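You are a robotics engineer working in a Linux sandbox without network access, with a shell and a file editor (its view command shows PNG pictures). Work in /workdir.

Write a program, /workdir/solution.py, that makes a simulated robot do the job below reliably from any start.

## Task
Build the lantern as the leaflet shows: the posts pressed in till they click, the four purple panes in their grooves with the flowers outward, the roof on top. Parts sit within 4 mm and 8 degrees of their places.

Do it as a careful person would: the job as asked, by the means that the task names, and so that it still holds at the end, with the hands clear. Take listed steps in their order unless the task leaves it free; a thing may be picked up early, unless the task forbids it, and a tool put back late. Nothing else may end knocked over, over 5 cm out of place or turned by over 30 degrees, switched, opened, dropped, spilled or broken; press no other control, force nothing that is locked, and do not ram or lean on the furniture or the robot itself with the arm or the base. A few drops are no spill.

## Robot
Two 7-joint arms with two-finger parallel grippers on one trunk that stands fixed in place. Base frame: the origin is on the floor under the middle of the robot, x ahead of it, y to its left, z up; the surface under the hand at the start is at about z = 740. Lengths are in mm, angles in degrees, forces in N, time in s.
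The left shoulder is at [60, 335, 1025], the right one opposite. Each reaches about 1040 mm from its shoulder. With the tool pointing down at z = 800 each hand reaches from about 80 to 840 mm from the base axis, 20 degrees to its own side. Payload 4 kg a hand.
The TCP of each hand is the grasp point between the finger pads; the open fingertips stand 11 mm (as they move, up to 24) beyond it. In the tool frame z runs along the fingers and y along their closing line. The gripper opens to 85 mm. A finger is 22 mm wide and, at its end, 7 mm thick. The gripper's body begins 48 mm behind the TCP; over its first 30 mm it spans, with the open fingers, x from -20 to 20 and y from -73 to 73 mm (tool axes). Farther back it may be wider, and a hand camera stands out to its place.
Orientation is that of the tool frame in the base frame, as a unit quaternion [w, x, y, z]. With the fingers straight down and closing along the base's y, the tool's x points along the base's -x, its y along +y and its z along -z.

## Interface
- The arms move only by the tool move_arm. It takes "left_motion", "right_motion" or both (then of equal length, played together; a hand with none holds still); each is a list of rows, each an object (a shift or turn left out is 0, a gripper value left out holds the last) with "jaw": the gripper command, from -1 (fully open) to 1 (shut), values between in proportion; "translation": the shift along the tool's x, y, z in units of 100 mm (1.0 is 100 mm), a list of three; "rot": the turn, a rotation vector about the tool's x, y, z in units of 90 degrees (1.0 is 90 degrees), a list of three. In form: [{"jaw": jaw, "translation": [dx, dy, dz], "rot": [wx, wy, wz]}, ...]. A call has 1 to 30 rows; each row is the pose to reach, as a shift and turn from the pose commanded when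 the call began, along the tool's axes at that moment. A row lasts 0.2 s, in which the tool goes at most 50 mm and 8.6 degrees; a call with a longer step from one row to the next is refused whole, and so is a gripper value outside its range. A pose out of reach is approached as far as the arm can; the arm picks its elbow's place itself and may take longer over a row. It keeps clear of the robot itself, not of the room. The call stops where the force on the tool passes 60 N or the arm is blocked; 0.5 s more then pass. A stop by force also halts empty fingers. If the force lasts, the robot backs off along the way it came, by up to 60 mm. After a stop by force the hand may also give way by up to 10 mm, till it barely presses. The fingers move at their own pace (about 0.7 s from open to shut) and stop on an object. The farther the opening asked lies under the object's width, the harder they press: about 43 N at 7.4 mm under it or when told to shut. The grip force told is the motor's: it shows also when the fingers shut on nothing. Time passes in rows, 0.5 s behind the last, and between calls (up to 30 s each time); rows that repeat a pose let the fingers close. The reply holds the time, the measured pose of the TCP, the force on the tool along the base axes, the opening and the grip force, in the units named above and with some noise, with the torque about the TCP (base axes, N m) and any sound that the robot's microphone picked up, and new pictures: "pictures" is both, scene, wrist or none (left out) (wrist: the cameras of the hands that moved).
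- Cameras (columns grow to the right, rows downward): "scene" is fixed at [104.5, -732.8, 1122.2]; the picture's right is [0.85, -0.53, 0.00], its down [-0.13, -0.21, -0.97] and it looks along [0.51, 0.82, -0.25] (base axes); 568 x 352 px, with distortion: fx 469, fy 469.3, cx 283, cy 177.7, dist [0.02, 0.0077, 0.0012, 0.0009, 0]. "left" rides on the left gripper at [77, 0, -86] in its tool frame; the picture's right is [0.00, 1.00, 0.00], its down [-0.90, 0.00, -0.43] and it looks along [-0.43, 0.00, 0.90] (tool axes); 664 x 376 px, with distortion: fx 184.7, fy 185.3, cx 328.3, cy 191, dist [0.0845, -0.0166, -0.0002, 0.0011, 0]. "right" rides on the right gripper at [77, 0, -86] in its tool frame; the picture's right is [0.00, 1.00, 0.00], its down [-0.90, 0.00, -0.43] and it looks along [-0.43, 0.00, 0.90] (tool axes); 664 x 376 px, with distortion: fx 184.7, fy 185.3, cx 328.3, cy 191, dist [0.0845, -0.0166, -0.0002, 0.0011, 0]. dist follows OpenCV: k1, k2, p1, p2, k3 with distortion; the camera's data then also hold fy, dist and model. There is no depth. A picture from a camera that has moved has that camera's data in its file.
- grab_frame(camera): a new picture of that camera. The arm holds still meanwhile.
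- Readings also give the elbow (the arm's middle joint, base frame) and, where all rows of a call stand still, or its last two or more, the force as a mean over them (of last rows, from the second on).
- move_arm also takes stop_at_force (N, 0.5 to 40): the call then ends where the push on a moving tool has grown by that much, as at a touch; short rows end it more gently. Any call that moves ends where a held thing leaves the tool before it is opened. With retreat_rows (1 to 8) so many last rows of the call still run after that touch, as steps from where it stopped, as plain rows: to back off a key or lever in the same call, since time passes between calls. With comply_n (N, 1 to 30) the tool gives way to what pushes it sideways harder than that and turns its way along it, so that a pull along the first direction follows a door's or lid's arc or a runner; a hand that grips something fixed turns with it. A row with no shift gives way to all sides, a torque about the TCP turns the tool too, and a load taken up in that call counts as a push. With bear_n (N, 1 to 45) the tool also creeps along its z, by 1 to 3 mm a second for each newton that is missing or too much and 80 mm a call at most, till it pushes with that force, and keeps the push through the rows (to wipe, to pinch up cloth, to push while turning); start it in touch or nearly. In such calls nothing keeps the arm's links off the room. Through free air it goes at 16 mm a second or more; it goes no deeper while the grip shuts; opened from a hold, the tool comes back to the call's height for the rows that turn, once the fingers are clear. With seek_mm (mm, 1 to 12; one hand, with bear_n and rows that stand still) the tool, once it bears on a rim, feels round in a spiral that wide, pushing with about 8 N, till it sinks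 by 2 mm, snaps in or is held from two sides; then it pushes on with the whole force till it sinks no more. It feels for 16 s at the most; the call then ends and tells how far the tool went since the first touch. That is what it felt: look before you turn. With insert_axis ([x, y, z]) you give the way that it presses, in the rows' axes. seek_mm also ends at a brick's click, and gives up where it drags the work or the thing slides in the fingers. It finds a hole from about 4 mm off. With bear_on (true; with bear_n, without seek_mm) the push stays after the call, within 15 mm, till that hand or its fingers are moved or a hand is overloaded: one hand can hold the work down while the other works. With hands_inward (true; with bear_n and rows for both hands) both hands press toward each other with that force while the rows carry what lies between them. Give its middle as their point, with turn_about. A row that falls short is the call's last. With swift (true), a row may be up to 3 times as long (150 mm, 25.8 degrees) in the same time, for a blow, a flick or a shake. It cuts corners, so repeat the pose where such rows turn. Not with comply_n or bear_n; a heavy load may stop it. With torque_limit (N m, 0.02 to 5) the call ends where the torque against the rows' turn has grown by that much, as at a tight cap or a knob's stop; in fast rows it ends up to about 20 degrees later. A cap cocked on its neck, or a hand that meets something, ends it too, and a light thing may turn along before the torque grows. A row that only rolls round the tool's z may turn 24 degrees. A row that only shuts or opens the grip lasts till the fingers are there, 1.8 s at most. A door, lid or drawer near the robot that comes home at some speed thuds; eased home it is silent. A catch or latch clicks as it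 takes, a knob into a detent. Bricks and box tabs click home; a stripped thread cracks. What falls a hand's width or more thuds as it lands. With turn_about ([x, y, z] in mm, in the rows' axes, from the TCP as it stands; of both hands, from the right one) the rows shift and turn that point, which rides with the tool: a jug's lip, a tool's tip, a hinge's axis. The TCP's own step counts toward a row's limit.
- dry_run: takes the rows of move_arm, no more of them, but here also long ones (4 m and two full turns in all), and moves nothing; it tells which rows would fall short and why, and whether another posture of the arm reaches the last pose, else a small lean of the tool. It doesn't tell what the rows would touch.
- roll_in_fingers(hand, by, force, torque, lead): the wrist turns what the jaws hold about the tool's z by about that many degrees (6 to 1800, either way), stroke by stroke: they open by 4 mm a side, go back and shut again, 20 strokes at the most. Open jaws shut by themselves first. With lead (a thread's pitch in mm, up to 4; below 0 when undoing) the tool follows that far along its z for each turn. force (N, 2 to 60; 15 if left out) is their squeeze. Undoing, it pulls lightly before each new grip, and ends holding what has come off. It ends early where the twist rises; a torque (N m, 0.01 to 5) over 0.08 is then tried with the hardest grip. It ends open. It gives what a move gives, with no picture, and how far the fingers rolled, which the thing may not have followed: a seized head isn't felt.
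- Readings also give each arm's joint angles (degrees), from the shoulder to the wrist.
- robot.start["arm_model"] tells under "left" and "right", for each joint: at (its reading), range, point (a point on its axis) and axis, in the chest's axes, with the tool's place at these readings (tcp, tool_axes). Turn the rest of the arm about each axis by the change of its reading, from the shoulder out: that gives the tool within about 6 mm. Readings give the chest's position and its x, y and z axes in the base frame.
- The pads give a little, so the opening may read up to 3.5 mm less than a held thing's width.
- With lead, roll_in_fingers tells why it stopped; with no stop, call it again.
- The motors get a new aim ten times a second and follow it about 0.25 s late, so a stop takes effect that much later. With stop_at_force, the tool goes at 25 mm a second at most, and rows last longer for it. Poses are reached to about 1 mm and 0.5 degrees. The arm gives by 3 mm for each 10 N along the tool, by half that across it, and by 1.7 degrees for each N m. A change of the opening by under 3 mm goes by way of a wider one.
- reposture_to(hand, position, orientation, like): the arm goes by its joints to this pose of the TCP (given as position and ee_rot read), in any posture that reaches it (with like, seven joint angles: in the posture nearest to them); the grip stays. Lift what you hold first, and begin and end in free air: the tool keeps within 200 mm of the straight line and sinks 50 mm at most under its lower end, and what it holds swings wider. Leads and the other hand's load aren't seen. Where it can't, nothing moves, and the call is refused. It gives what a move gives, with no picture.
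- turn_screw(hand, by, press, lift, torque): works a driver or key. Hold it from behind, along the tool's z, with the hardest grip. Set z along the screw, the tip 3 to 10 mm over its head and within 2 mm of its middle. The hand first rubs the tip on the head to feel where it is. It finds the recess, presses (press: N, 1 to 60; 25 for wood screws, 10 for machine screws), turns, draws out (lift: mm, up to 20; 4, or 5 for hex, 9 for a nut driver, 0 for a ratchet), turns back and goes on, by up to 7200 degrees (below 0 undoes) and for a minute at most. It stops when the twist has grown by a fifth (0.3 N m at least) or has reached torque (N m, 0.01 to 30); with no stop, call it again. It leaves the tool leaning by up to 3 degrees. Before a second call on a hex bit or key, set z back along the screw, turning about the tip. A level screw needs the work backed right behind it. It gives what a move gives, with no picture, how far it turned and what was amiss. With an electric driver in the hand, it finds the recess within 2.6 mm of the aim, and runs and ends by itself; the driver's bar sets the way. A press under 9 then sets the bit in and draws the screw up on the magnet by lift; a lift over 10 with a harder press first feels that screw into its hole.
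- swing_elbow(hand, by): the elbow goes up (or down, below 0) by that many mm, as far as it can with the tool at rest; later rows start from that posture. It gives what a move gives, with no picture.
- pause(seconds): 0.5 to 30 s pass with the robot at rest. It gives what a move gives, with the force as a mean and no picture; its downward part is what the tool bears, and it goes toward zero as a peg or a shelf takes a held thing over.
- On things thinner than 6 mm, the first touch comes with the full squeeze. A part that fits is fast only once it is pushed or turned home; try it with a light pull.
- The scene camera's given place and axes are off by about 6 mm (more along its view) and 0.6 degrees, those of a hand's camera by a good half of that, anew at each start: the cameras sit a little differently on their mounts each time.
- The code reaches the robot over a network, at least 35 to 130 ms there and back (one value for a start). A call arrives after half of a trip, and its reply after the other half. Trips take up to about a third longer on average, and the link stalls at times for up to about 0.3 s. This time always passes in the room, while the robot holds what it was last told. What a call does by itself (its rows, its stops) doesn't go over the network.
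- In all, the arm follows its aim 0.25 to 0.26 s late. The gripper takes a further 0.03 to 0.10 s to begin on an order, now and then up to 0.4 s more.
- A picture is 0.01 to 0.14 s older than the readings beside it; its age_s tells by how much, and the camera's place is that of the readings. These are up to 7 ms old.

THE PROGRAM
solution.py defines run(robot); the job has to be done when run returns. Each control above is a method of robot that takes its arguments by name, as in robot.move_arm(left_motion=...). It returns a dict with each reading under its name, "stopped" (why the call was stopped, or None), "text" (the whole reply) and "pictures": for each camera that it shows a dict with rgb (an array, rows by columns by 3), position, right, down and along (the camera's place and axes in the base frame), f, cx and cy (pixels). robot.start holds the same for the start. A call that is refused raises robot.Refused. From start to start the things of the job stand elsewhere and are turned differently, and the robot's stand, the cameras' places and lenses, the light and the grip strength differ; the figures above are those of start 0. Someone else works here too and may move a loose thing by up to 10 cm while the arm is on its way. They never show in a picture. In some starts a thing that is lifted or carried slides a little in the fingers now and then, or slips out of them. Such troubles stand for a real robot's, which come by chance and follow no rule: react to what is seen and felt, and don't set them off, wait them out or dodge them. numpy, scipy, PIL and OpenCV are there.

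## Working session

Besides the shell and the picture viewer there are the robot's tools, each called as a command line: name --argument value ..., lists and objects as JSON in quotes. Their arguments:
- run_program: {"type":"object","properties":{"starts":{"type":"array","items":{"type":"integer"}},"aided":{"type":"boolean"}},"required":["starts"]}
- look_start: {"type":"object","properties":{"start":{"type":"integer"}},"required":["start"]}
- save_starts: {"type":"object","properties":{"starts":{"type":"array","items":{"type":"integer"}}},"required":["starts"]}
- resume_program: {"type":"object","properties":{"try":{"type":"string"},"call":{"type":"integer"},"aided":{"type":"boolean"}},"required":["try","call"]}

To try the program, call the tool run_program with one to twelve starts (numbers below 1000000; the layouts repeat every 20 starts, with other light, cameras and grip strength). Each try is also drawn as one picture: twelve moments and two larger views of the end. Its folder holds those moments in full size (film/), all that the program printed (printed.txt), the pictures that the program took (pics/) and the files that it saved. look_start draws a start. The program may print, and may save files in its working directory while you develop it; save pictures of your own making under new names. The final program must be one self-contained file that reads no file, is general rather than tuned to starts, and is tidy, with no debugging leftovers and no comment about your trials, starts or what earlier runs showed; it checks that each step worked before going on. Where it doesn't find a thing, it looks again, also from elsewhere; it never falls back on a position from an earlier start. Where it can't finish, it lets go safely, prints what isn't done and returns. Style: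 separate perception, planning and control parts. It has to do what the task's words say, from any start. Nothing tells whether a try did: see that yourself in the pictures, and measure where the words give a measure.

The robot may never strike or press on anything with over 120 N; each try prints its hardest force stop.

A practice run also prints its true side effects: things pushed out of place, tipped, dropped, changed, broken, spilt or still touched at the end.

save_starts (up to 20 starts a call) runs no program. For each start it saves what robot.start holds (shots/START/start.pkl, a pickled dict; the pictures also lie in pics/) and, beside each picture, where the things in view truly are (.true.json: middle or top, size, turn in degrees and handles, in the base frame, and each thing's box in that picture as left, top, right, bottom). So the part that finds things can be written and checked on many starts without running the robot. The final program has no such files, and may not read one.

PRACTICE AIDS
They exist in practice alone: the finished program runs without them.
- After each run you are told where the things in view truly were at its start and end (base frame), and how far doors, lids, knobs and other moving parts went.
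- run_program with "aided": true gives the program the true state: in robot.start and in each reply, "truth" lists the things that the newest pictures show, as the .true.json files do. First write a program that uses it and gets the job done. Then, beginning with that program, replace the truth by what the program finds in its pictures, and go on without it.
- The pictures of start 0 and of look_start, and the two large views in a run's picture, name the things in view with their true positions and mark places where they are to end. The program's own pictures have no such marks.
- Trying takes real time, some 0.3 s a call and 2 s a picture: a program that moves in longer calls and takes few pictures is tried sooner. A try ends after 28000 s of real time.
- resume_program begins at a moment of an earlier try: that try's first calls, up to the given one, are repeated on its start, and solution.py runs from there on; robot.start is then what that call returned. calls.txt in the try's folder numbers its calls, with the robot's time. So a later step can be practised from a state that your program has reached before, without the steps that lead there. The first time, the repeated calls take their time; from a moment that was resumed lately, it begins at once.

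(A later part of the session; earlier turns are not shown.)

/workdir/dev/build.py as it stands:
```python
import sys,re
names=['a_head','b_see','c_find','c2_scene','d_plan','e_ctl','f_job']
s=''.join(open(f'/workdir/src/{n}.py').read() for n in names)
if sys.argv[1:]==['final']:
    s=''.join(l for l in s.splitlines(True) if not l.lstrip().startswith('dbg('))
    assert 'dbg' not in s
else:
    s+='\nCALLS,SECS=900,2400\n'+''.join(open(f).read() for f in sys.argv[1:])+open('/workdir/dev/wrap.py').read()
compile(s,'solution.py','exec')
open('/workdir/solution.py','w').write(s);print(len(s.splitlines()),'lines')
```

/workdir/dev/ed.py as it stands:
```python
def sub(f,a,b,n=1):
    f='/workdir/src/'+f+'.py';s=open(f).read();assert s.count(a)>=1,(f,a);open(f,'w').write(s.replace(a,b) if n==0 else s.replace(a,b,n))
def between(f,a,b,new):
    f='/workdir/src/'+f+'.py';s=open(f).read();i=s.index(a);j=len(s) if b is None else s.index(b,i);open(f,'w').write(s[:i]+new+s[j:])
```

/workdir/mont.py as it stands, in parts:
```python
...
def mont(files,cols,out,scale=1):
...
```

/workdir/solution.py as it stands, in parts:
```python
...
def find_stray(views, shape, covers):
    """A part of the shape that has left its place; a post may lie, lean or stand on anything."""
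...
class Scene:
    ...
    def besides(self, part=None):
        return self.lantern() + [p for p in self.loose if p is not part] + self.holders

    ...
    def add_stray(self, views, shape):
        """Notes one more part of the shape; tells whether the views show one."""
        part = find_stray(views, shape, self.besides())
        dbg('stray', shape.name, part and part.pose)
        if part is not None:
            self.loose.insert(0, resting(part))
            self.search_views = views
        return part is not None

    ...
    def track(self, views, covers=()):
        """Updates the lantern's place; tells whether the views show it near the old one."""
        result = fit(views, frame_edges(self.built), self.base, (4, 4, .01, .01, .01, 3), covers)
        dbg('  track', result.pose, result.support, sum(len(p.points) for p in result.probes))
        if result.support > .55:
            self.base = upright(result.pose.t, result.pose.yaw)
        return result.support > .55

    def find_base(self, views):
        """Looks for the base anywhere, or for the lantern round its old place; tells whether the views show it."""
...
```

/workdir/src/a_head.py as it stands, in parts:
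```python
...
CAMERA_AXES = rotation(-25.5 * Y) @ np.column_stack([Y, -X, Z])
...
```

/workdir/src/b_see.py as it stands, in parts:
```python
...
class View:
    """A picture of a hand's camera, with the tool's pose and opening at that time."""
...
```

View /workdir/runs/016_start16/film.png

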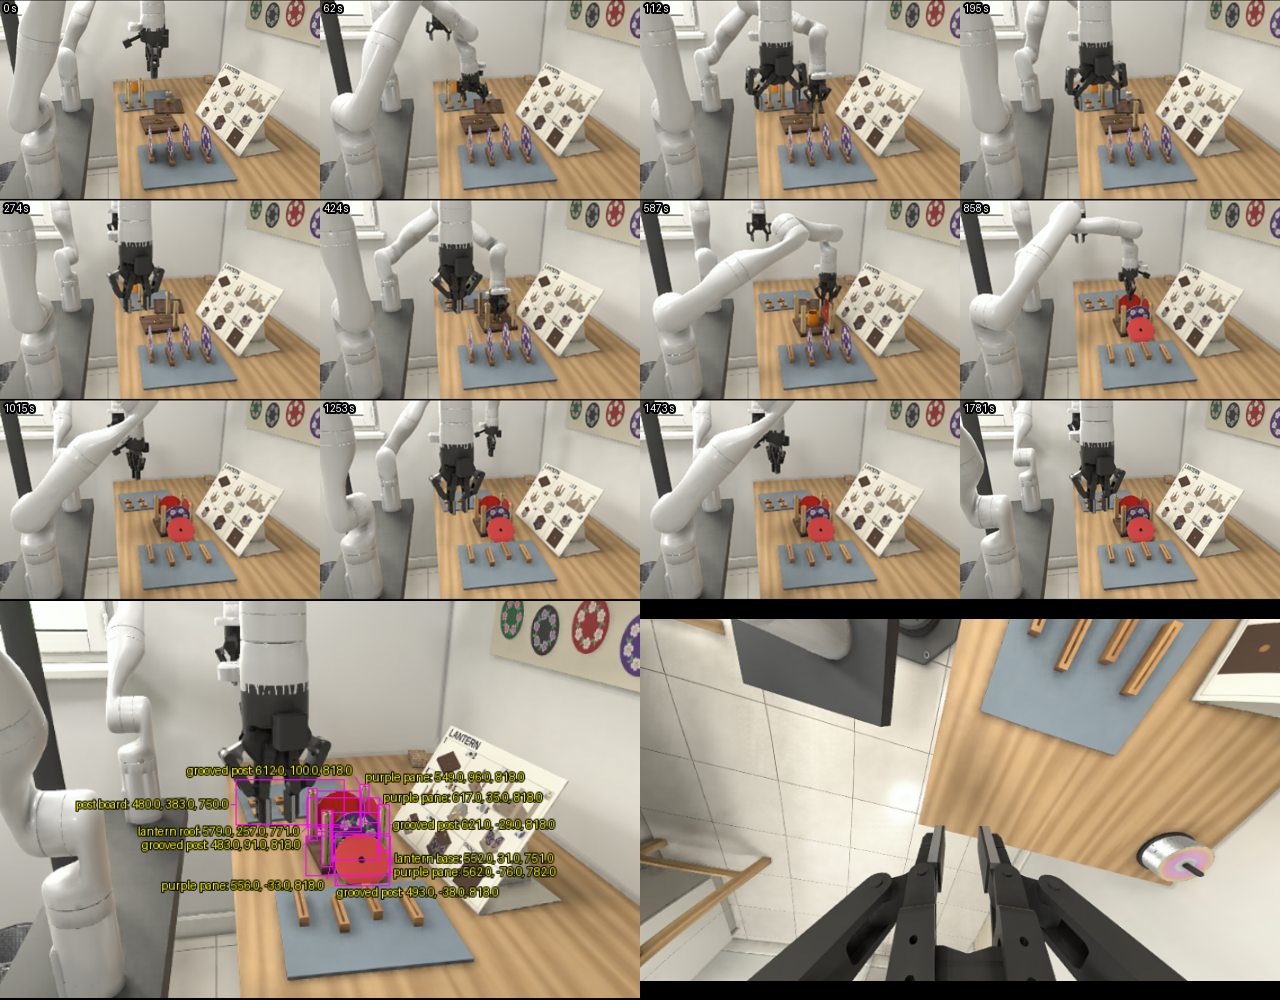

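```bash
cd /workdir/dev; python3 - <<'E'
from ed import *
sub('c2_scene','''        part = find_stray(views, shape, self.besides())
''','''        if self.built and not self.track(views):
            self.find_base(views)
        part = find_stray(views, shape, self.besides())
''')
E
cd ..; python3 dev/build.py final; cp solution.py dev/final_v1.py
```

```text
1717 lines
```

run_program --starts '[100,101,103,104,105,106,108,112,113,115,118,119]'

```text
start 100: the program ran to its end; ended at 1530 s after 423 calls; force stops 0; side effects: none; picture: runs/017_start100/film.png
truly, at the start (base frame, mm): lantern base middle [542.0, 14.0, 751.0], turned -49.0 degrees; battery candle middle [382.0, 110.0, 760.0], turned -68.0 degrees; amber shade middle [611.0, 491.0, 778.0], turned 146.0 degrees; purple pane middle [434.0, -230.0, 812.0], turned -98.0 degrees; purple pane middle [500.0, -269.0, 812.0], turned -98.0 degrees; purple pane middle [573.0, -248.0, 812.0], turned -98.0 degrees; purple pane middle [638.0, -287.0, 812.0], turned -98.0 degrees; lantern roof middle [643.0, 267.0, 771.0], turned -5.0 degrees; grooved post middle [414.0, 372.0, 821.0], turned -97.0 degrees; grooved post middle [405.0, 297.0, 821.0], turned -97.0 degrees; grooved post middle [488.0, 363.0, 821.0], turned -97.0 degrees; grooved post middle [480.0, 288.0, 821.0], turned -97.0 degrees; pane board middle [542.0, -297.0, 754.0], turned -98.0 degrees; post board middle [536.0, 377.0, 750.0], turned -97.0 degrees
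truly, at the end (base frame, mm): lantern base middle [542.0, 14.0, 751.0], turned -49.0 degrees; amber shade middle [543.0, 14.0, 788.0], turned 97.0 degrees; purple pane middle [446.0, -82.0, 750.0], turned -42.0 degrees; purple pane middle [591.0, 55.0, 818.0], turned 131.0 degrees; purple pane middle [584.0, -36.0, 818.0], turned 41.0 degrees; purple pane middle [501.0, 63.0, 818.0], turned -139.0 degrees; lantern roof middle [643.0, 267.0, 771.0], turned -5.0 degrees; grooved post middle [536.0, -77.0, 818.0], turned -139.0 degrees; grooved post middle [633.0, 7.0, 818.0], turned -138.0 degrees; grooved post middle [451.0, 20.0, 818.0], turned -139.0 degrees; grooved post middle [548.0, 105.0, 818.0], turned -139.0 degrees; post board middle [536.0, 377.0, 750.0], turned -97.0 degrees; pane board middle [542.0, -297.0, 754.0], turned -98.0 degrees
Trouble with a pane: the pane left the fingers.
Trouble with a pane: a pane was not found.
Trouble with a pane: a pane was not found.
Trouble with a pane: a pane was not found.
Trouble with a pane: a pane was not found.
Trouble with a pane: a pane was not found.
Trouble with a pane: a pane was not found.
Trouble with a pane: a pane was not found.
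Stopped: a pane was not found.
Not done; not yet in the lantern: pane, roof.

start 101: the program ran to its end; ended at 512 s after 191 calls; force stops 0; side effects: none; picture: runs/017_start101/film.png
truly, at the start (base frame, mm): lantern base middle [364.0, 18.0, 751.0], turned -66.0 degrees; battery candle middle [365.0, 437.0, 768.0], turned -61.0 degrees; amber shade middle [461.0, 449.0, 778.0], turned 25.0 degrees; purple pane middle [328.0, -217.0, 812.0], turned -98.0 degrees; purple pane middle [393.0, -257.0, 812.0], turned -98.0 degrees; purple pane middle [467.0, -237.0, 812.0], turned -98.0 degrees; purple pane middle [531.0, -277.0, 812.0], turned -98.0 degrees; lantern roof middle [532.0, 261.0, 771.0], turned -100.0 degrees; grooved post middle [339.0, 360.0, 821.0], turned -95.0 degrees; grooved post middle [333.0, 286.0, 821.0], turned -95.0 degrees; grooved post middle [414.0, 354.0, 821.0], turned -95.0 degrees; grooved post middle [408.0, 279.0, 821.0], turned -95.0 degrees; pane board middle [435.0, -286.0, 754.0], turned -98.0 degrees; post board middle [460.0, 370.0, 750.0], turned -95.0 degrees; lantern leaflet middle [795.0, 24.0, 873.0], turned -77.0 degrees
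truly, at the end (base frame, mm): lantern base middle [364.0, 18.0, 751.0], turned -66.0 degrees; amber shade middle [365.0, 18.0, 788.0], turned -41.0 degrees; purple pane middle [423.0, 43.0, 818.0], turned 114.0 degrees; purple pane middle [390.0, -42.0, 818.0], turned 24.0 degrees; purple pane middle [339.0, 77.0, 818.0], turned -156.0 degrees; purple pane middle [304.0, -8.0, 818.0], turned -66.0 degrees; lantern roof middle [364.0, 17.0, 905.0], turned -156.0 degrees; grooved post middle [331.0, -68.0, 818.0], turned -156.0 degrees; grooved post middle [449.0, -15.0, 818.0], turned -156.0 degrees; grooved post middle [279.0, 50.0, 818.0], turned -156.0 degrees; post board middle [460.0, 370.0, 750.0], turned -95.0 degrees; pane board middle [434.0, -286.0, 754.0], turned -98.0 degrees
The lantern is built.

start 103: the program ran to its end; ended at 581 s after 224 calls; force stops 0; side effects: none; picture: runs/017_start103/film.png
truly, at the start (base frame, mm): lantern base middle [581.0, 117.0, 751.0], turned 48.0 degrees; battery candle middle [488.0, 280.0, 760.0], turned 29.0 degrees; amber shade middle [526.0, 673.0, 770.0], turned -167.0 degrees; purple pane middle [507.0, -129.0, 812.0], turned -100.0 degrees; purple pane middle [571.0, -171.0, 812.0], turned -100.0 degrees; purple pane middle [645.0, -154.0, 812.0], turned -100.0 degrees; purple pane middle [709.0, -197.0, 812.0], turned -100.0 degrees; lantern roof middle [734.0, 497.0, 771.0], turned 152.0 degrees; grooved post middle [470.0, 440.0, 821.0], turned -90.0 degrees; grooved post middle [470.0, 365.0, 821.0], turned -90.0 degrees; grooved post middle [545.0, 440.0, 821.0], turned -90.0 degrees; grooved post middle [545.0, 365.0, 821.0], turned -90.0 degrees; pane board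 middle [612.0, -202.0, 754.0], turned -100.0 degrees; post board middle [590.0, 460.0, 750.0], turned -90.0 degrees
truly, at the end (base frame, mm): lantern base middle [511.0, 76.0, 751.0], turned 50.0 degrees; amber shade middle [510.0, 76.0, 788.0], turned 123.0 degrees; purple pane middle [559.0, 34.0, 818.0], turned 50.0 degrees; purple pane middle [554.0, 125.0, 818.0], turned 140.0 degrees; purple pane middle [468.0, 28.0, 818.0], turned -40.0 degrees; purple pane middle [462.0, 119.0, 818.0], turned -130.0 degrees; lantern roof middle [511.0, 76.0, 905.0], turned 139.0 degrees; grooved post middle [518.0, -15.0, 818.0], turned -130.0 degrees; grooved post middle [602.0, 84.0, 818.0], turned -131.0 degrees; grooved post middle [503.0, 167.0, 818.0], turned -130.0 degrees; grooved post middle [420.0, 69.0, 818.0], turned -130.0 degrees; post board middle [590.0, 460.0, 750.0], turned -90.0 degrees
Trouble with a shade: the shade is not where it was.
The lantern is built.

start 104: the program ran to its end; ended at 490 s after 179 calls; force stops 0; side effects: none; picture: runs/017_start104/film.png
truly, at the start (base frame, mm): lantern base middle [515.0, -31.0, 751.0], turned -101.0 degrees; battery candle middle [545.0, 453.0, 760.0], turned 22.0 degrees; amber shade middle [625.0, 123.0, 778.0], turned 49.0 degrees; purple pane middle [496.0, -255.0, 812.0], turned -105.0 degrees; purple pane middle [556.0, -302.0, 812.0], turned -105.0 degrees; purple pane middle [632.0, -290.0, 812.0], turned -105.0 degrees; purple pane middle [692.0, -337.0, 812.0], turned -105.0 degrees; lantern roof middle [707.0, 312.0, 771.0], turned 179.0 degrees; grooved post middle [467.0, 228.0, 821.0], turned -93.0 degrees; grooved post middle [463.0, 153.0,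 821.0], turned -93.0 degrees; grooved post middle [541.0, 224.0, 821.0], turned -93.0 degrees; grooved post middle [537.0, 149.0, 821.0], turned -93.0 degrees; pane board middle [595.0, -335.0, 754.0], turned -105.0 degrees; post board middle [588.0, 241.0, 750.0], turned -93.0 degrees
truly, at the end (base frame, mm): lantern base middle [515.0, -31.0, 751.0], turned -101.0 degrees; amber shade middle [515.0, -31.0, 788.0], turned 99.0 degrees; purple pane middle [579.0, -45.0, 818.0], turned 79.0 degrees; purple pane middle [528.0, 31.0, 818.0], turned 169.0 degrees; purple pane middle [502.0, -95.0, 818.0], turned -11.0 degrees; lantern roof middle [516.0, -32.0, 905.0], turned 169.0 degrees; grooved post middle [591.0, 20.0, 818.0], turned -101.0 degrees; grooved post middle [567.0, -107.0, 818.0], turned -101.0 degrees; grooved post middle [440.0, -83.0, 818.0], turned -101.0 degrees
The lantern is built.

start 105: the program ran to its end; ended at 404 s after 134 calls; force stops 0; side effects: none; picture: runs/017_start105/film.png
truly, at the start (base frame, mm): lantern base middle [518.0, -72.0, 751.0], turned 25.0 degrees; battery candle middle [681.0, 411.0, 768.0], turned -70.0 degrees; amber shade middle [448.0, 367.0, 778.0], turned 136.0 degrees; purple pane middle [486.0, -325.0, 812.0], turned -85.0 degrees; purple pane middle [558.0, -348.0, 812.0], turned -85.0 degrees; purple pane middle [625.0, -312.0, 812.0], turned -85.0 degrees; purple pane middle [698.0, -336.0, 812.0], turned -85.0 degrees; lantern roof middle [665.0, 290.0, 771.0], turned -90.0 degrees; grooved post middle [470.0, 290.0, 821.0], turned -90.0 degrees; grooved post middle [470.0, 215.0, 821.0], turned -90.0 degrees; grooved post middle [545.0, 290.0, 821.0],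 turned -90.0 degrees; grooved post middle [545.0, 215.0, 821.0], turned -90.0 degrees; pane board middle [606.0, -367.0, 754.0], turned -85.0 degrees; post board middle [590.0, 310.0, 750.0], turned -90.0 degrees
truly, at the end (base frame, mm): lantern base middle [518.0, -73.0, 751.0], turned 25.0 degrees; battery candle middle [681.0, 411.0, 768.0], turned -70.0 degrees; amber shade middle [448.0, 367.0, 778.0], turned 136.0 degrees; purple pane middle [486.0, -325.0, 812.0], turned -85.0 degrees; purple pane middle [558.0, -348.0, 812.0], turned -85.0 degrees; purple pane middle [625.0, -312.0, 812.0], turned -85.0 degrees; purple pane middle [698.0, -336.0, 812.0], turned -85.0 degrees; lantern roof middle [665.0, 290.0, 771.0], turned -90.0 degrees; grooved post middle [487.0, -159.0, 818.0], turned -155.0 degrees; grooved post middle [604.0, -104.0, 818.0], turned -156.0 degrees; grooved post middle [424.0, 167.0, 749.0], turned -14.0 degrees; grooved post middle [549.0, 13.0, 818.0], turned -156.0 degrees; pane board middle [606.0, -367.0, 754.0], turned -85.0 degrees
Trouble with a post: the post left the fingers.
Trouble with a post: the other hand did not get the post.
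Trouble with a post: the other hand did not get the post.
Trouble with a post: the other hand did not get the post.
Trouble with a post: the other hand did not get the post.
Trouble with a post: the other hand did not get the post.
Stopped: the other hand did not get the post.
Not done; not yet in the lantern: post, candle, shade, pane, pane, pane, pane, roof.

start 106: the program ran to its end; ended at 540 s after 198 calls; force stops 0; side effects: none; picture: runs/017_start106/film.png
truly, at the start (base frame, mm): lantern base middle [425.0, 7.0, 751.0], turned -145.0 degrees; battery candle middle [462.0, 487.0, 768.0], turned -98.0 degrees; amber shade middle [372.0, 555.0, 770.0], turned -67.0 degrees; purple pane middle [352.0, -231.0, 812.0], turned -91.0 degrees; purple pane middle [422.0, -262.0, 812.0], turned -91.0 degrees; purple pane middle [492.0, -234.0, 812.0], turned -91.0 degrees; purple pane middle [562.0, -265.0, 812.0], turned -91.0 degrees; lantern roof middle [525.0, 239.0, 771.0], turned -66.0 degrees; grooved post middle [314.0, 339.0, 821.0], turned -90.0 degrees; grooved post middle [314.0, 264.0, 821.0], turned -90.0 degrees; grooved post middle [389.0, 338.0, 821.0], turned -90.0 degrees; grooved post middle [389.0, 263.0, 821.0], turned -90.0 degrees; pane board middle [467.0, -286.0, 754.0], turned -91.0 degrees; post board middle [434.0, 358.0, 750.0], turned -90.0 degrees; lantern leaflet middle [796.0, 48.0, 873.0], turned -96.0 degrees
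truly, at the end (base frame, mm): lantern base middle [430.0, 8.0, 751.0], turned -143.0 degrees; purple pane middle [482.0, 46.0, 818.0], turned 127.0 degrees; purple pane middle [468.0, -44.0, 818.0], turned 36.0 degrees; purple pane middle [392.0, 60.0, 818.0], turned -143.0 degrees; purple pane middle [378.0, -30.0, 818.0], turned -53.0 degrees; lantern roof middle [431.0, 7.0, 905.0], turned -143.0 degrees; grooved post middle [417.0, -83.0, 818.0], turned -143.0 degrees; grooved post middle [520.0, -5.0, 818.0], turned -143.0 degrees; grooved post middle [340.0, 20.0, 818.0], turned -143.0 degrees; post board middle [434.0, 358.0, 750.0], turned -90.0 degrees; pane board middle [466.0, -286.0, 754.0], turned -91.0 degrees
Trouble with a roof: the roof left the fingers.
The lantern is built.

start 108: the program ran to its end; ended at 523 s after 208 calls; force stops 0; side effects: none; picture: runs/017_start108/film.png
truly, at the start (base frame, mm): lantern base middle [615.0, 2.0, 751.0], turned -76.0 degrees; battery candle middle [387.0, 140.0, 760.0], turned -135.0 degrees; amber shade middle [563.0, 175.0, 770.0], turned 16.0 degrees; purple pane middle [449.0, -218.0, 812.0], turned -85.0 degrees; purple pane middle [521.0, -242.0, 812.0], turned -85.0 degrees; purple pane middle [588.0, -206.0, 812.0], turned -85.0 degrees; purple pane middle [660.0, -229.0, 812.0], turned -85.0 degrees; lantern roof middle [682.0, 375.0, 771.0], turned 77.0 degrees; grooved post middle [458.0, 354.0, 821.0], turned -89.0 degrees; grooved post middle [459.0, 279.0, 821.0], turned -89.0 degrees; grooved post middle [533.0, 355.0, 821.0], turned -89.0 degrees; grooved post middle [534.0, 280.0, 821.0], turned -89.0 degrees; pane board middle [568.0, -260.0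, 754.0], turned -85.0 degrees; post board middle [578.0, 375.0, 750.0], turned -89.0 degrees; lantern leaflet middle [897.0, 27.0, 873.0], turned -93.0 degrees
truly, at the end (base frame, mm): lantern base middle [555.0, -4.0, 751.0], turned -76.0 degrees; purple pane middle [618.0, 11.0, 818.0], turned 104.0 degrees; purple pane middle [569.0, -67.0, 818.0], turned 14.0 degrees; purple pane middle [540.0, 59.0, 818.0], turned -166.0 degrees; purple pane middle [492.0, -18.0, 818.0], turned -76.0 degrees; lantern roof middle [556.0, -4.0, 905.0], turned 14.0 degrees; grooved post middle [633.0, -51.0, 818.0], turned -166.0 degrees; grooved post middle [508.0, -82.0, 818.0], turned -166.0 degrees; grooved post middle [477.0, 43.0, 818.0], turned -166.0 degrees; post board middle [578.0, 375.0, 750.0], turned -89.0 degrees
The lantern is built.

start 112: the program ran to its end; ended at 558 s after 213 calls; force stops 0; side effects: none; picture: runs/017_start112/film.png
truly, at the start (base frame, mm): lantern base middle [426.0, -14.0, 751.0], turned -144.0 degrees; battery candle middle [267.0, 529.0, 760.0], turned 47.0 degrees; amber shade middle [243.0, 40.0, 770.0], turned -53.0 degrees; purple pane middle [285.0, -250.0, 812.0], turned -90.0 degrees; purple pane middle [355.0, -280.0, 812.0], turned -90.0 degrees; purple pane middle [425.0, -250.0, 812.0], turned -90.0 degrees; purple pane middle [495.0, -281.0, 812.0], turned -90.0 degrees; lantern roof middle [513.0, 345.0, 771.0], turned 41.0 degrees; grooved post middle [270.0, 290.0, 821.0], turned -90.0 degrees; grooved post middle [270.0, 215.0, 821.0], turned -90.0 degrees; grooved post middle [345.0, 290.0, 821.0], turned -90.0 degrees; grooved post middle [345.0, 215.0, 821.0], turned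 -90.0 degrees; pane board middle [401.0, -303.0, 754.0], turned -90.0 degrees; lantern leaflet middle [696.0, -134.0, 873.0], turned -83.0 degrees; post board middle [390.0, 310.0, 750.0], turned -90.0 degrees
truly, at the end (base frame, mm): lantern base middle [425.0, -14.0, 751.0], turned -144.0 degrees; purple pane middle [478.0, 23.0, 818.0], turned 127.0 degrees; purple pane middle [463.0, -67.0, 818.0], turned 37.0 degrees; purple pane middle [388.0, 38.0, 818.0], turned -143.0 degrees; purple pane middle [373.0, -52.0, 818.0], turned -53.0 degrees; lantern roof middle [425.0, -15.0, 905.0], turned -54.0 degrees; grooved post middle [516.0, -28.0, 818.0], turned -143.0 degrees; grooved post middle [412.0, -104.0, 818.0], turned -144.0 degrees; grooved post middle [335.0, 0.0, 818.0], turned -143.0 degrees; post board middle [390.0, 310.0, 750.0], turned -90.0 degrees; pane board middle [400.0, -303.0, 754.0], turned -90.0 degrees
Trouble with a candle: the candle is not where it was.
Trouble with a pane: the pane is not where it was.
The lantern is built.

start 113: the program ran to its end; ended at 529 s after 197 calls; force stops 0; side effects: none; picture: runs/017_start113/film.png
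truly, at the start (base frame, mm): lantern base middle [446.0, 46.0, 751.0], turned -150.0 degrees; battery candle middle [375.0, 432.0, 768.0], turned 140.0 degrees; amber shade middle [445.0, 370.0, 778.0], turned 22.0 degrees; purple pane middle [385.0, -285.0, 812.0], turned -87.0 degrees; purple pane middle [457.0, -311.0, 812.0], turned -87.0 degrees; purple pane middle [525.0, -277.0, 812.0], turned -87.0 degrees; purple pane middle [596.0, -304.0, 812.0], turned -87.0 degrees; lantern roof middle [641.0, 355.0, 771.0], turned -89.0 degrees; grooved post middle [384.0, 292.0, 821.0], turned -82.0 degrees; grooved post middle [395.0, 218.0, 821.0], turned -82.0 degrees; grooved post middle [459.0, 302.0, 821.0], turned -82.0 degrees; grooved post middle [469.0, 228.0, 821.0], turned -82.0 degrees; pane board middle [503.0, -331.0, 754.0], turned -87.0 degrees; post board middle [501.0, 328.0, 750.0], turned -82.0 degrees; lantern leaflet middle [825.0, -23.0, 873.0], turned -86.0 degrees
truly, at the end (base frame, mm): lantern base middle [445.0, 46.0, 751.0], turned -149.0 degrees; purple pane middle [501.0, 78.0, 818.0], turned 120.0 degrees; purple pane middle [477.0, -10.0, 818.0], turned 31.0 degrees; purple pane middle [413.0, 102.0, 818.0], turned -150.0 degrees; purple pane middle [389.0, 14.0, 818.0], turned -60.0 degrees; lantern roof middle [446.0, 46.0, 905.0], turned -150.0 degrees; grooved post middle [534.0, 23.0, 818.0], turned -149.0 degrees; grooved post middle [422.0, -43.0, 818.0], turned -150.0 degrees; grooved post middle [468.0, 134.0, 818.0], turned -150.0 degrees; grooved post middle [357.0, 68.0, 818.0], turned -149.0 degrees; pane board middle [503.0, -331.0, 754.0], turned -87.0 degrees; post board middle [501.0, 328.0, 750.0], turned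 -82.0 degrees
Trouble with a pane: the pane is not where it was.
The lantern is built.

start 115: the program ran to its end; ended at 509 s after 197 calls; force stops 0; side effects: none; picture: runs/017_start115/film.png
truly, at the start (base frame, mm): lantern base middle [520.0, 10.0, 751.0], turned 75.0 degrees; battery candle middle [543.0, 547.0, 765.0], turned -110.0 degrees; amber shade middle [619.0, 560.0, 774.0], turned -43.0 degrees; purple pane middle [472.0, -216.0, 812.0], turned -92.0 degrees; purple pane middle [541.0, -249.0, 812.0], turned -92.0 degrees; purple pane middle [612.0, -221.0, 812.0], turned -92.0 degrees; purple pane middle [681.0, -254.0, 812.0], turned -92.0 degrees; lantern roof middle [684.0, 390.0, 771.0], turned -76.0 degrees; grooved post middle [480.0, 386.0, 821.0], turned -90.0 degrees; grooved post middle [481.0, 311.0, 821.0], turned -90.0 degrees; grooved post middle [555.0, 386.0, 821.0], turned -90.0 degrees; grooved post middle [556.0, 311.0, 821.0], turned -90.0 degrees; pane board middle [585.0, -273.0, 754.0], turned -92.0 degrees; post board middle [600.0, 407.0, 750.0], turned -90.0 degrees
truly, at the end (base frame, mm): lantern base middle [522.0, 5.0, 751.0], turned 76.0 degrees; amber shade middle [521.0, 5.0, 788.0], turned -72.0 degrees; purple pane middle [584.0, -12.0, 818.0], turned 76.0 degrees; purple pane middle [539.0, 67.0, 818.0], turned 166.0 degrees; purple pane middle [505.0, -58.0, 818.0], turned -14.0 degrees; lantern roof middle [522.0, 4.0, 905.0], turned -104.0 degrees; grooved post middle [568.0, -74.0, 818.0], turned -104.0 degrees; grooved post middle [600.0, 51.0, 818.0], turned -104.0 degrees; grooved post middle [443.0, -42.0, 818.0], turned -104.0 degrees; grooved post middle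 [475.0, 83.0, 818.0], turned -104.0 degrees; post board middle [600.0, 407.0, 750.0], turned -90.0 degrees
The lantern is built.

start 118: the program ran to its end; ended at 504 s after 205 calls; force stops 0; side effects: none; picture: runs/017_start118/film.png
truly, at the start (base frame, mm): lantern base middle [538.0, 13.0, 751.0], turned -51.0 degrees; battery candle middle [384.0, 57.0, 760.0], turned -93.0 degrees; amber shade middle [551.0, 375.0, 778.0], turned 178.0 degrees; purple pane middle [446.0, -219.0, 812.0], turned -97.0 degrees; purple pane middle [512.0, -257.0, 812.0], turned -97.0 degrees; purple pane middle [585.0, -235.0, 812.0], turned -97.0 degrees; purple pane middle [651.0, -273.0, 812.0], turned -97.0 degrees; lantern roof middle [687.0, 371.0, 771.0], turned -179.0 degrees; grooved post middle [450.0, 314.0, 821.0], turned -90.0 degrees; grooved post middle [450.0, 239.0, 821.0], turned -90.0 degrees; grooved post middle [525.0, 314.0, 821.0], turned -90.0 degrees; grooved post middle [525.0, 239.0, 821.0], turned -90.0 degrees; pane board middle [555.0, -284.0, 754.0], turned -97.0 degrees; post board middle [570.0, 335.0, 750.0], turned -90.0 degrees
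truly, at the end (base frame, mm): lantern base middle [541.0, 11.0, 751.0], turned -51.0 degrees; purple pane middle [591.0, 51.0, 818.0], turned 129.0 degrees; purple pane middle [581.0, -40.0, 818.0], turned 40.0 degrees; purple pane middle [501.0, 61.0, 818.0], turned -141.0 degrees; purple pane middle [491.0, -29.0, 818.0], turned -51.0 degrees; lantern roof middle [541.0, 12.0, 905.0], turned 129.0 degrees; grooved post middle [632.0, 2.0, 818.0], turned -140.0 degrees; grooved post middle [532.0, -80.0, 818.0], turned -141.0 degrees; grooved post middle [550.0, 102.0, 818.0], turned -140.0 degrees; grooved post middle [450.0, 20.0, 818.0], turned -140.0 degrees; post board middle [570.0, 335.0, 750.0], turned -90.0 degrees; pane board middle [554.0, -284.0, 754.0], turned -97.0 degrees
The lantern is built.

start 119: the program ran to its end; ended at 493 s after 185 calls; force stops 0; side effects: none; picture: runs/017_start119/film.png
truly, at the start (base frame, mm): lantern base middle [498.0, 32.0, 751.0], turned -147.0 degrees; battery candle middle [308.0, 337.0, 760.0], turned 111.0 degrees; amber shade middle [472.0, 495.0, 778.0], turned 111.0 degrees; purple pane middle [366.0, -209.0, 812.0], turned -90.0 degrees; purple pane middle [436.0, -239.0, 812.0], turned -90.0 degrees; purple pane middle [506.0, -209.0, 812.0], turned -90.0 degrees; purple pane middle [576.0, -239.0, 812.0], turned -90.0 degrees; lantern roof middle [595.0, 345.0, 771.0], turned 103.0 degrees; grooved post middle [376.0, 351.0, 821.0], turned -90.0 degrees; grooved post middle [376.0, 276.0, 821.0], turned -90.0 degrees; grooved post middle [451.0, 350.0, 821.0], turned -90.0 degrees; grooved post middle [451.0, 275.0, 821.0], turned -90.0 degrees; pane board middle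 [481.0, -262.0, 754.0], turned -90.0 degrees; post board middle [496.0, 370.0, 750.0], turned -90.0 degrees; lantern leaflet middle [798.0, -60.0, 873.0], turned -92.0 degrees
truly, at the end (base frame, mm): lantern base middle [498.0, 32.0, 751.0], turned -146.0 degrees; purple pane middle [444.0, -3.0, 818.0], turned -56.0 degrees; lantern roof middle [499.0, 32.0, 905.0], turned 34.0 degrees; grooved post middle [480.0, -57.0, 818.0], turned -146.0 degrees; grooved post middle [409.0, 50.0, 818.0], turned -146.0 degrees; grooved post middle [516.0, 122.0, 818.0], turned -146.0 degrees; post board middle [496.0, 370.0, 750.0], turned -90.0 degrees; pane board middle [481.0, -262.0, 754.0], turned -90.0 degrees
The lantern is built.
```

```bash
cd /workdir; ls runs/017_start105 runs/017_start105/pics | head -80 | tr '\n' ' '; echo; sed -n '72,112p' runs/017_start105/calls.txt | cut -c1-170
```

```text
runs/017_start105: calls.txt film film.png pics printed.txt solution.py  runs/017_start105/pics: 000_left.json 000_left.png 000_right.json 000_right.png 000_scene.json 000_scene.png 005_left.json 005_left.png 006_left.json 006_left.png 008_left.json 008_left.png 009_left.json 009_left.png 010_left.json 010_left.png 012_left.json 012_left.png 013_left.json 013_left.png 015_left.json 015_left.png 019_right.json 019_right.png 020_right.json 020_right.png 022_right.json 022_right.png 023_right.json 023_right.png 024_right.json 024_right.png 026_right.json 026_right.png 027_right.json 027_right.png 029_right.json 029_right.png 033_left.json 033_left.png 036_left.json 036_left.png 042_left.json 042_left.png 046_left.json 046_left.png 052_left.json 052_left.png 053_left.json 053_left.png 056_left.json 056_left.png 063_left.json 063_left.png 066_left.json 066_left.png 071_left.json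 071_left.png 072_left.json 072_left.png 074_left.json 074_left.png 080_left.json 080_left.png 083_left.json 083_left.png 088_left.json 088_left.png 089_left.json 089_left.png 091_left.json 
72 213.3 s move_arm
73 214.8 s move_arm
74 217.6 s move_arm
75 219.2 s move_arm
76 220.6 s move_arm
77 222.5 s move_arm
78 226.3 s move_arm
79 230.1 s move_arm
80 255.0 s move_arm
81 258.9 s reposture_to
82 263.3 s move_arm
83 265.6 s move_arm
84 271.8 s move_arm
85 273.4 s move_arm
86 276.4 s move_arm
87 277.4 s move_arm
88 279.0 s move_arm
89 280.4 s move_arm
90 284.7 s move_arm
91 289.6 s reposture_to
92 293.8 s move_arm
93 297.3 s move_arm
94 298.5 s move_arm
95 300.5 s move_arm
96 304.5 s move_arm
97 305.9 s move_arm
98 307.4 s move_arm
99 308.8 s reposture_to
100 313.0 s move_arm
101 316.4 s move_arm
102 317.7 s move_arm
103 319.7 s move_arm
104 323.7 s move_arm
105 325.1 s move_arm
106 326.6 s move_arm
107 327.9 s reposture_to
108 332.1 s move_arm
109 335.5 s move_arm
110 336.8 s move_arm
111 338.8 s move_arm
112 342.8 s move_arm
```

View /workdir/runs/017_start105/film.png

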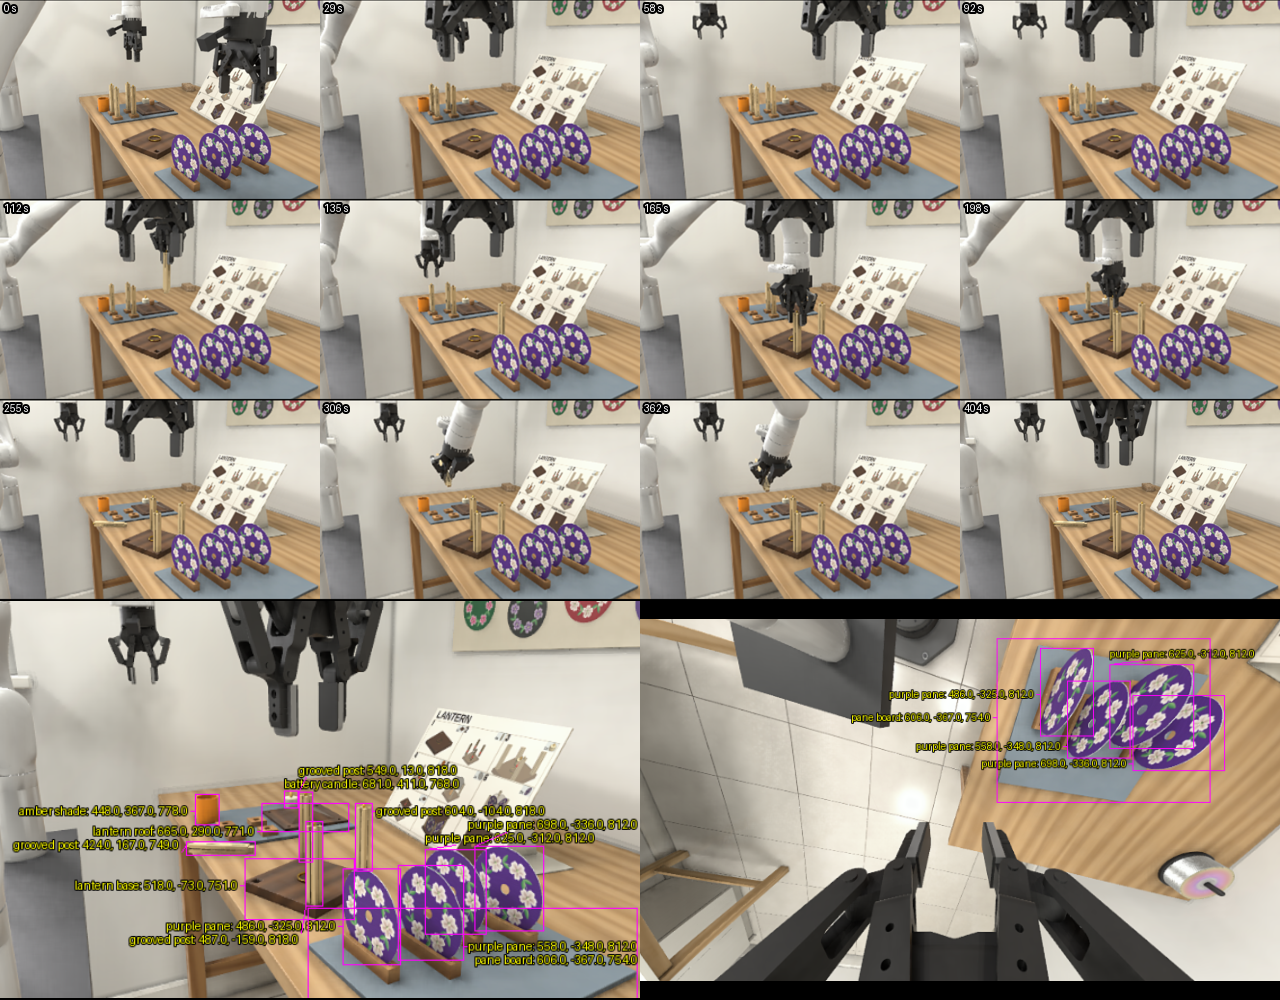

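```bash
cd /workdir; ls runs/017_start105/pics/*.png | tail -22 | xargs -n1 basename | tr '\n' ' '; python3 - <<'E'
import cv2,glob,sys
sys.path.insert(0,'/workdir')
from mont import mont
fs=sorted(glob.glob('/workdir/runs/017_start105/pics/*.png'))
fs=[f for f in fs if int(f.split('/')[-1][:3])>=96][:6]
ims=[]
for f in fs:
    im=cv2.imread(f)[...,::-1].copy();cv2.putText(im,f.split('/')[-1],(4,16),0,.55,(0,0,255),2);ims.append(im)
mont(ims,2,'/workdir/v/a.png',1.0)
E
cat mont.py
```

```text
074_left.png 080_left.png 083_left.png 088_left.png 089_left.png 091_left.png 096_left.png 099_left.png 100_left.png 102_left.png 106_right.png 110_right.png 118_left.png 119_left.png 127_left.png 128_left.png 136_left.png 137_left.png 145_left.png 146_left.png 154_left.png 155_left.png import sys,cv2,numpy as np
def mont(files,cols,out,scale=1):
    ims=[cv2.imread(f) if isinstance(f,str) else f for f in files]
    ims=[cv2.resize(i,None,fx=scale,fy=scale,interpolation=cv2.INTER_CUBIC if scale>1 else cv2.INTER_AREA) for i in ims]
    h=max(i.shape[0] for i in ims);w=max(i.shape[1] for i in ims)
    rows=(len(ims)+cols-1)//cols
    M=np.zeros((rows*h,cols*w,3),np.uint8)
    for k,i in enumerate(ims):
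        M[k//cols*h:k//cols*h+i.shape[0],k%cols*w:k%cols*w+i.shape[1]]=i
    cv2.imwrite(out,M)
if __name__=='__main__':
    mont(sys.argv[4:],int(sys.argv[2]),sys.argv[1],float(sys.argv[3]))
```

View /workdir/v/a.png

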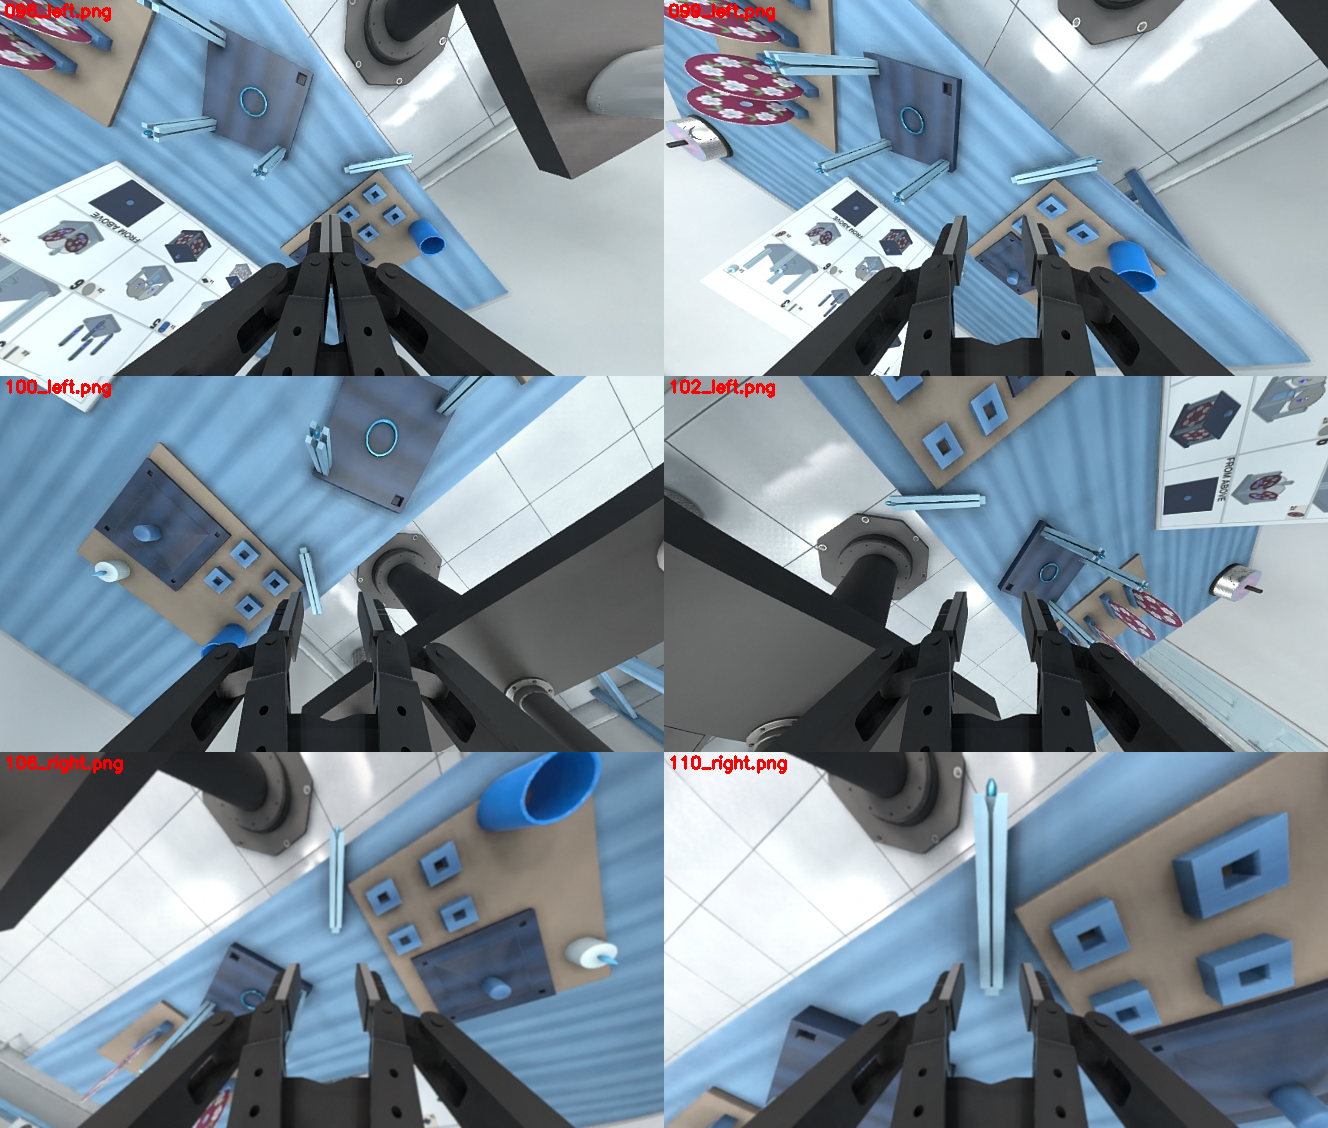

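```bash
cd /workdir; P=runs/017_start105/pics; python3 mont.py v/a.png 2 1.0 $P/118_left.png $P/119_left.png $P/127_left.png $P/128_left.png; cat $P/119_left.json | head -c 900
```

```text
{"position": [506.4, 123.6, 1120.9], "right": [-0.0006, -0.699, 0.7151], "down": [-0.902, 0.3091, 0.3014], "along": [-0.4319, -0.6448, -0.6307], "f": 184.7, "cx": 328.3, "cy": 191.0, "fy": 185.3, "dist": [0.0845, -0.0166, -0.0002, 0.0011, 0], "model": "radial", "age_s": 0.049}
```

View /workdir/v/a.png

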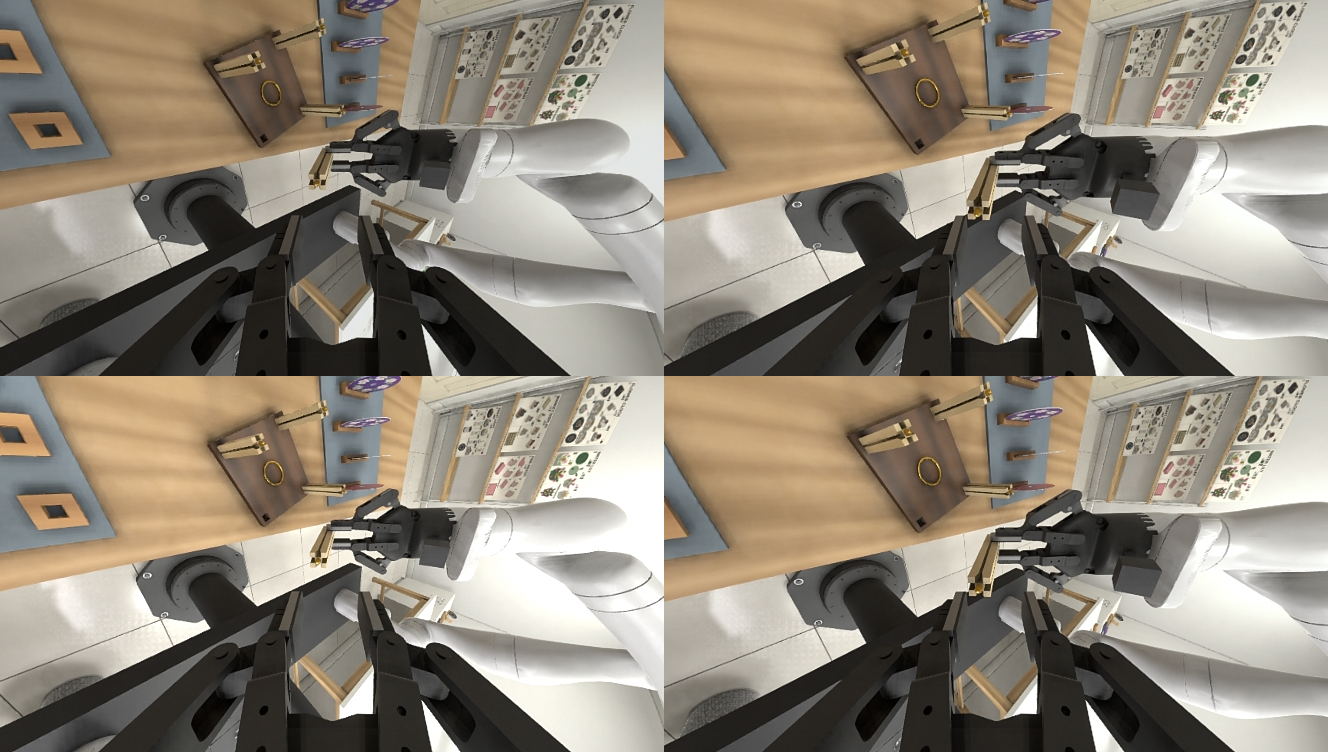

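```bash
cd /workdir; for s in 112 113; do ls runs/017_start$s/pics/*right.png | xargs -n1 basename | tr '\n' ' '; echo; done; cat > dev/pv.py <<'E'
from off import *
def view_of(f,cam):
    p=json.load(open(f[:-4]+'.json'));p['rgb']=cv2.imread(f)[...,::-1]
    axes=np.column_stack([p[k] for k in ('right','down','along')])
    import off
    R=off.Rotation.from_matrix(axes).as_matrix()@off.CAMERA_AXES.T
    return off.View(p,np.array(p['position'])-R@off.CAMERA_PLACE,cam[1],cam[0])
E
```

```text
000_right.png 019_right.png 020_right.png 022_right.png 023_right.png 024_right.png 026_right.png 027_right.png 029_right.png 160_right.png 163_right.png 169_right.png 171_right.png 177_right.png 180_right.png 182_right.png 187_right.png 188_right.png 195_right.png 196_right.png 199_right.png 201_right.png 202_right.png 205_right.png 208_right.png 212_right.png 213_right.png 221_right.png 222_right.png 224_right.png 228_right.png 229_right.png 236_right.png 
000_right.png 019_right.png 020_right.png 021_right.png 023_right.png 024_right.png 025_right.png 027_right.png 028_right.png 144_right.png 147_right.png 152_right.png 154_right.png 160_right.png 163_right.png 167_right.png 168_right.png 170_right.png 173_right.png 176_right.png 180_right.png 181_right.png 187_right.png 188_right.png 190_right.png 195_right.png 197_right.png 202_right.png 203_right.png 205_right.png 210_right.png 211_right.png 219_right.png 
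```

```bash
cd /workdir; P=runs/017_start112/pics; Q=runs/017_start113/pics; python3 mont.py v/a.png 2 1.0 $P/195_right.png $P/196_right.png $P/205_right.png $Q/167_right.png $Q/168_right.png $Q/176_right.png
```

```text
(no output)
```

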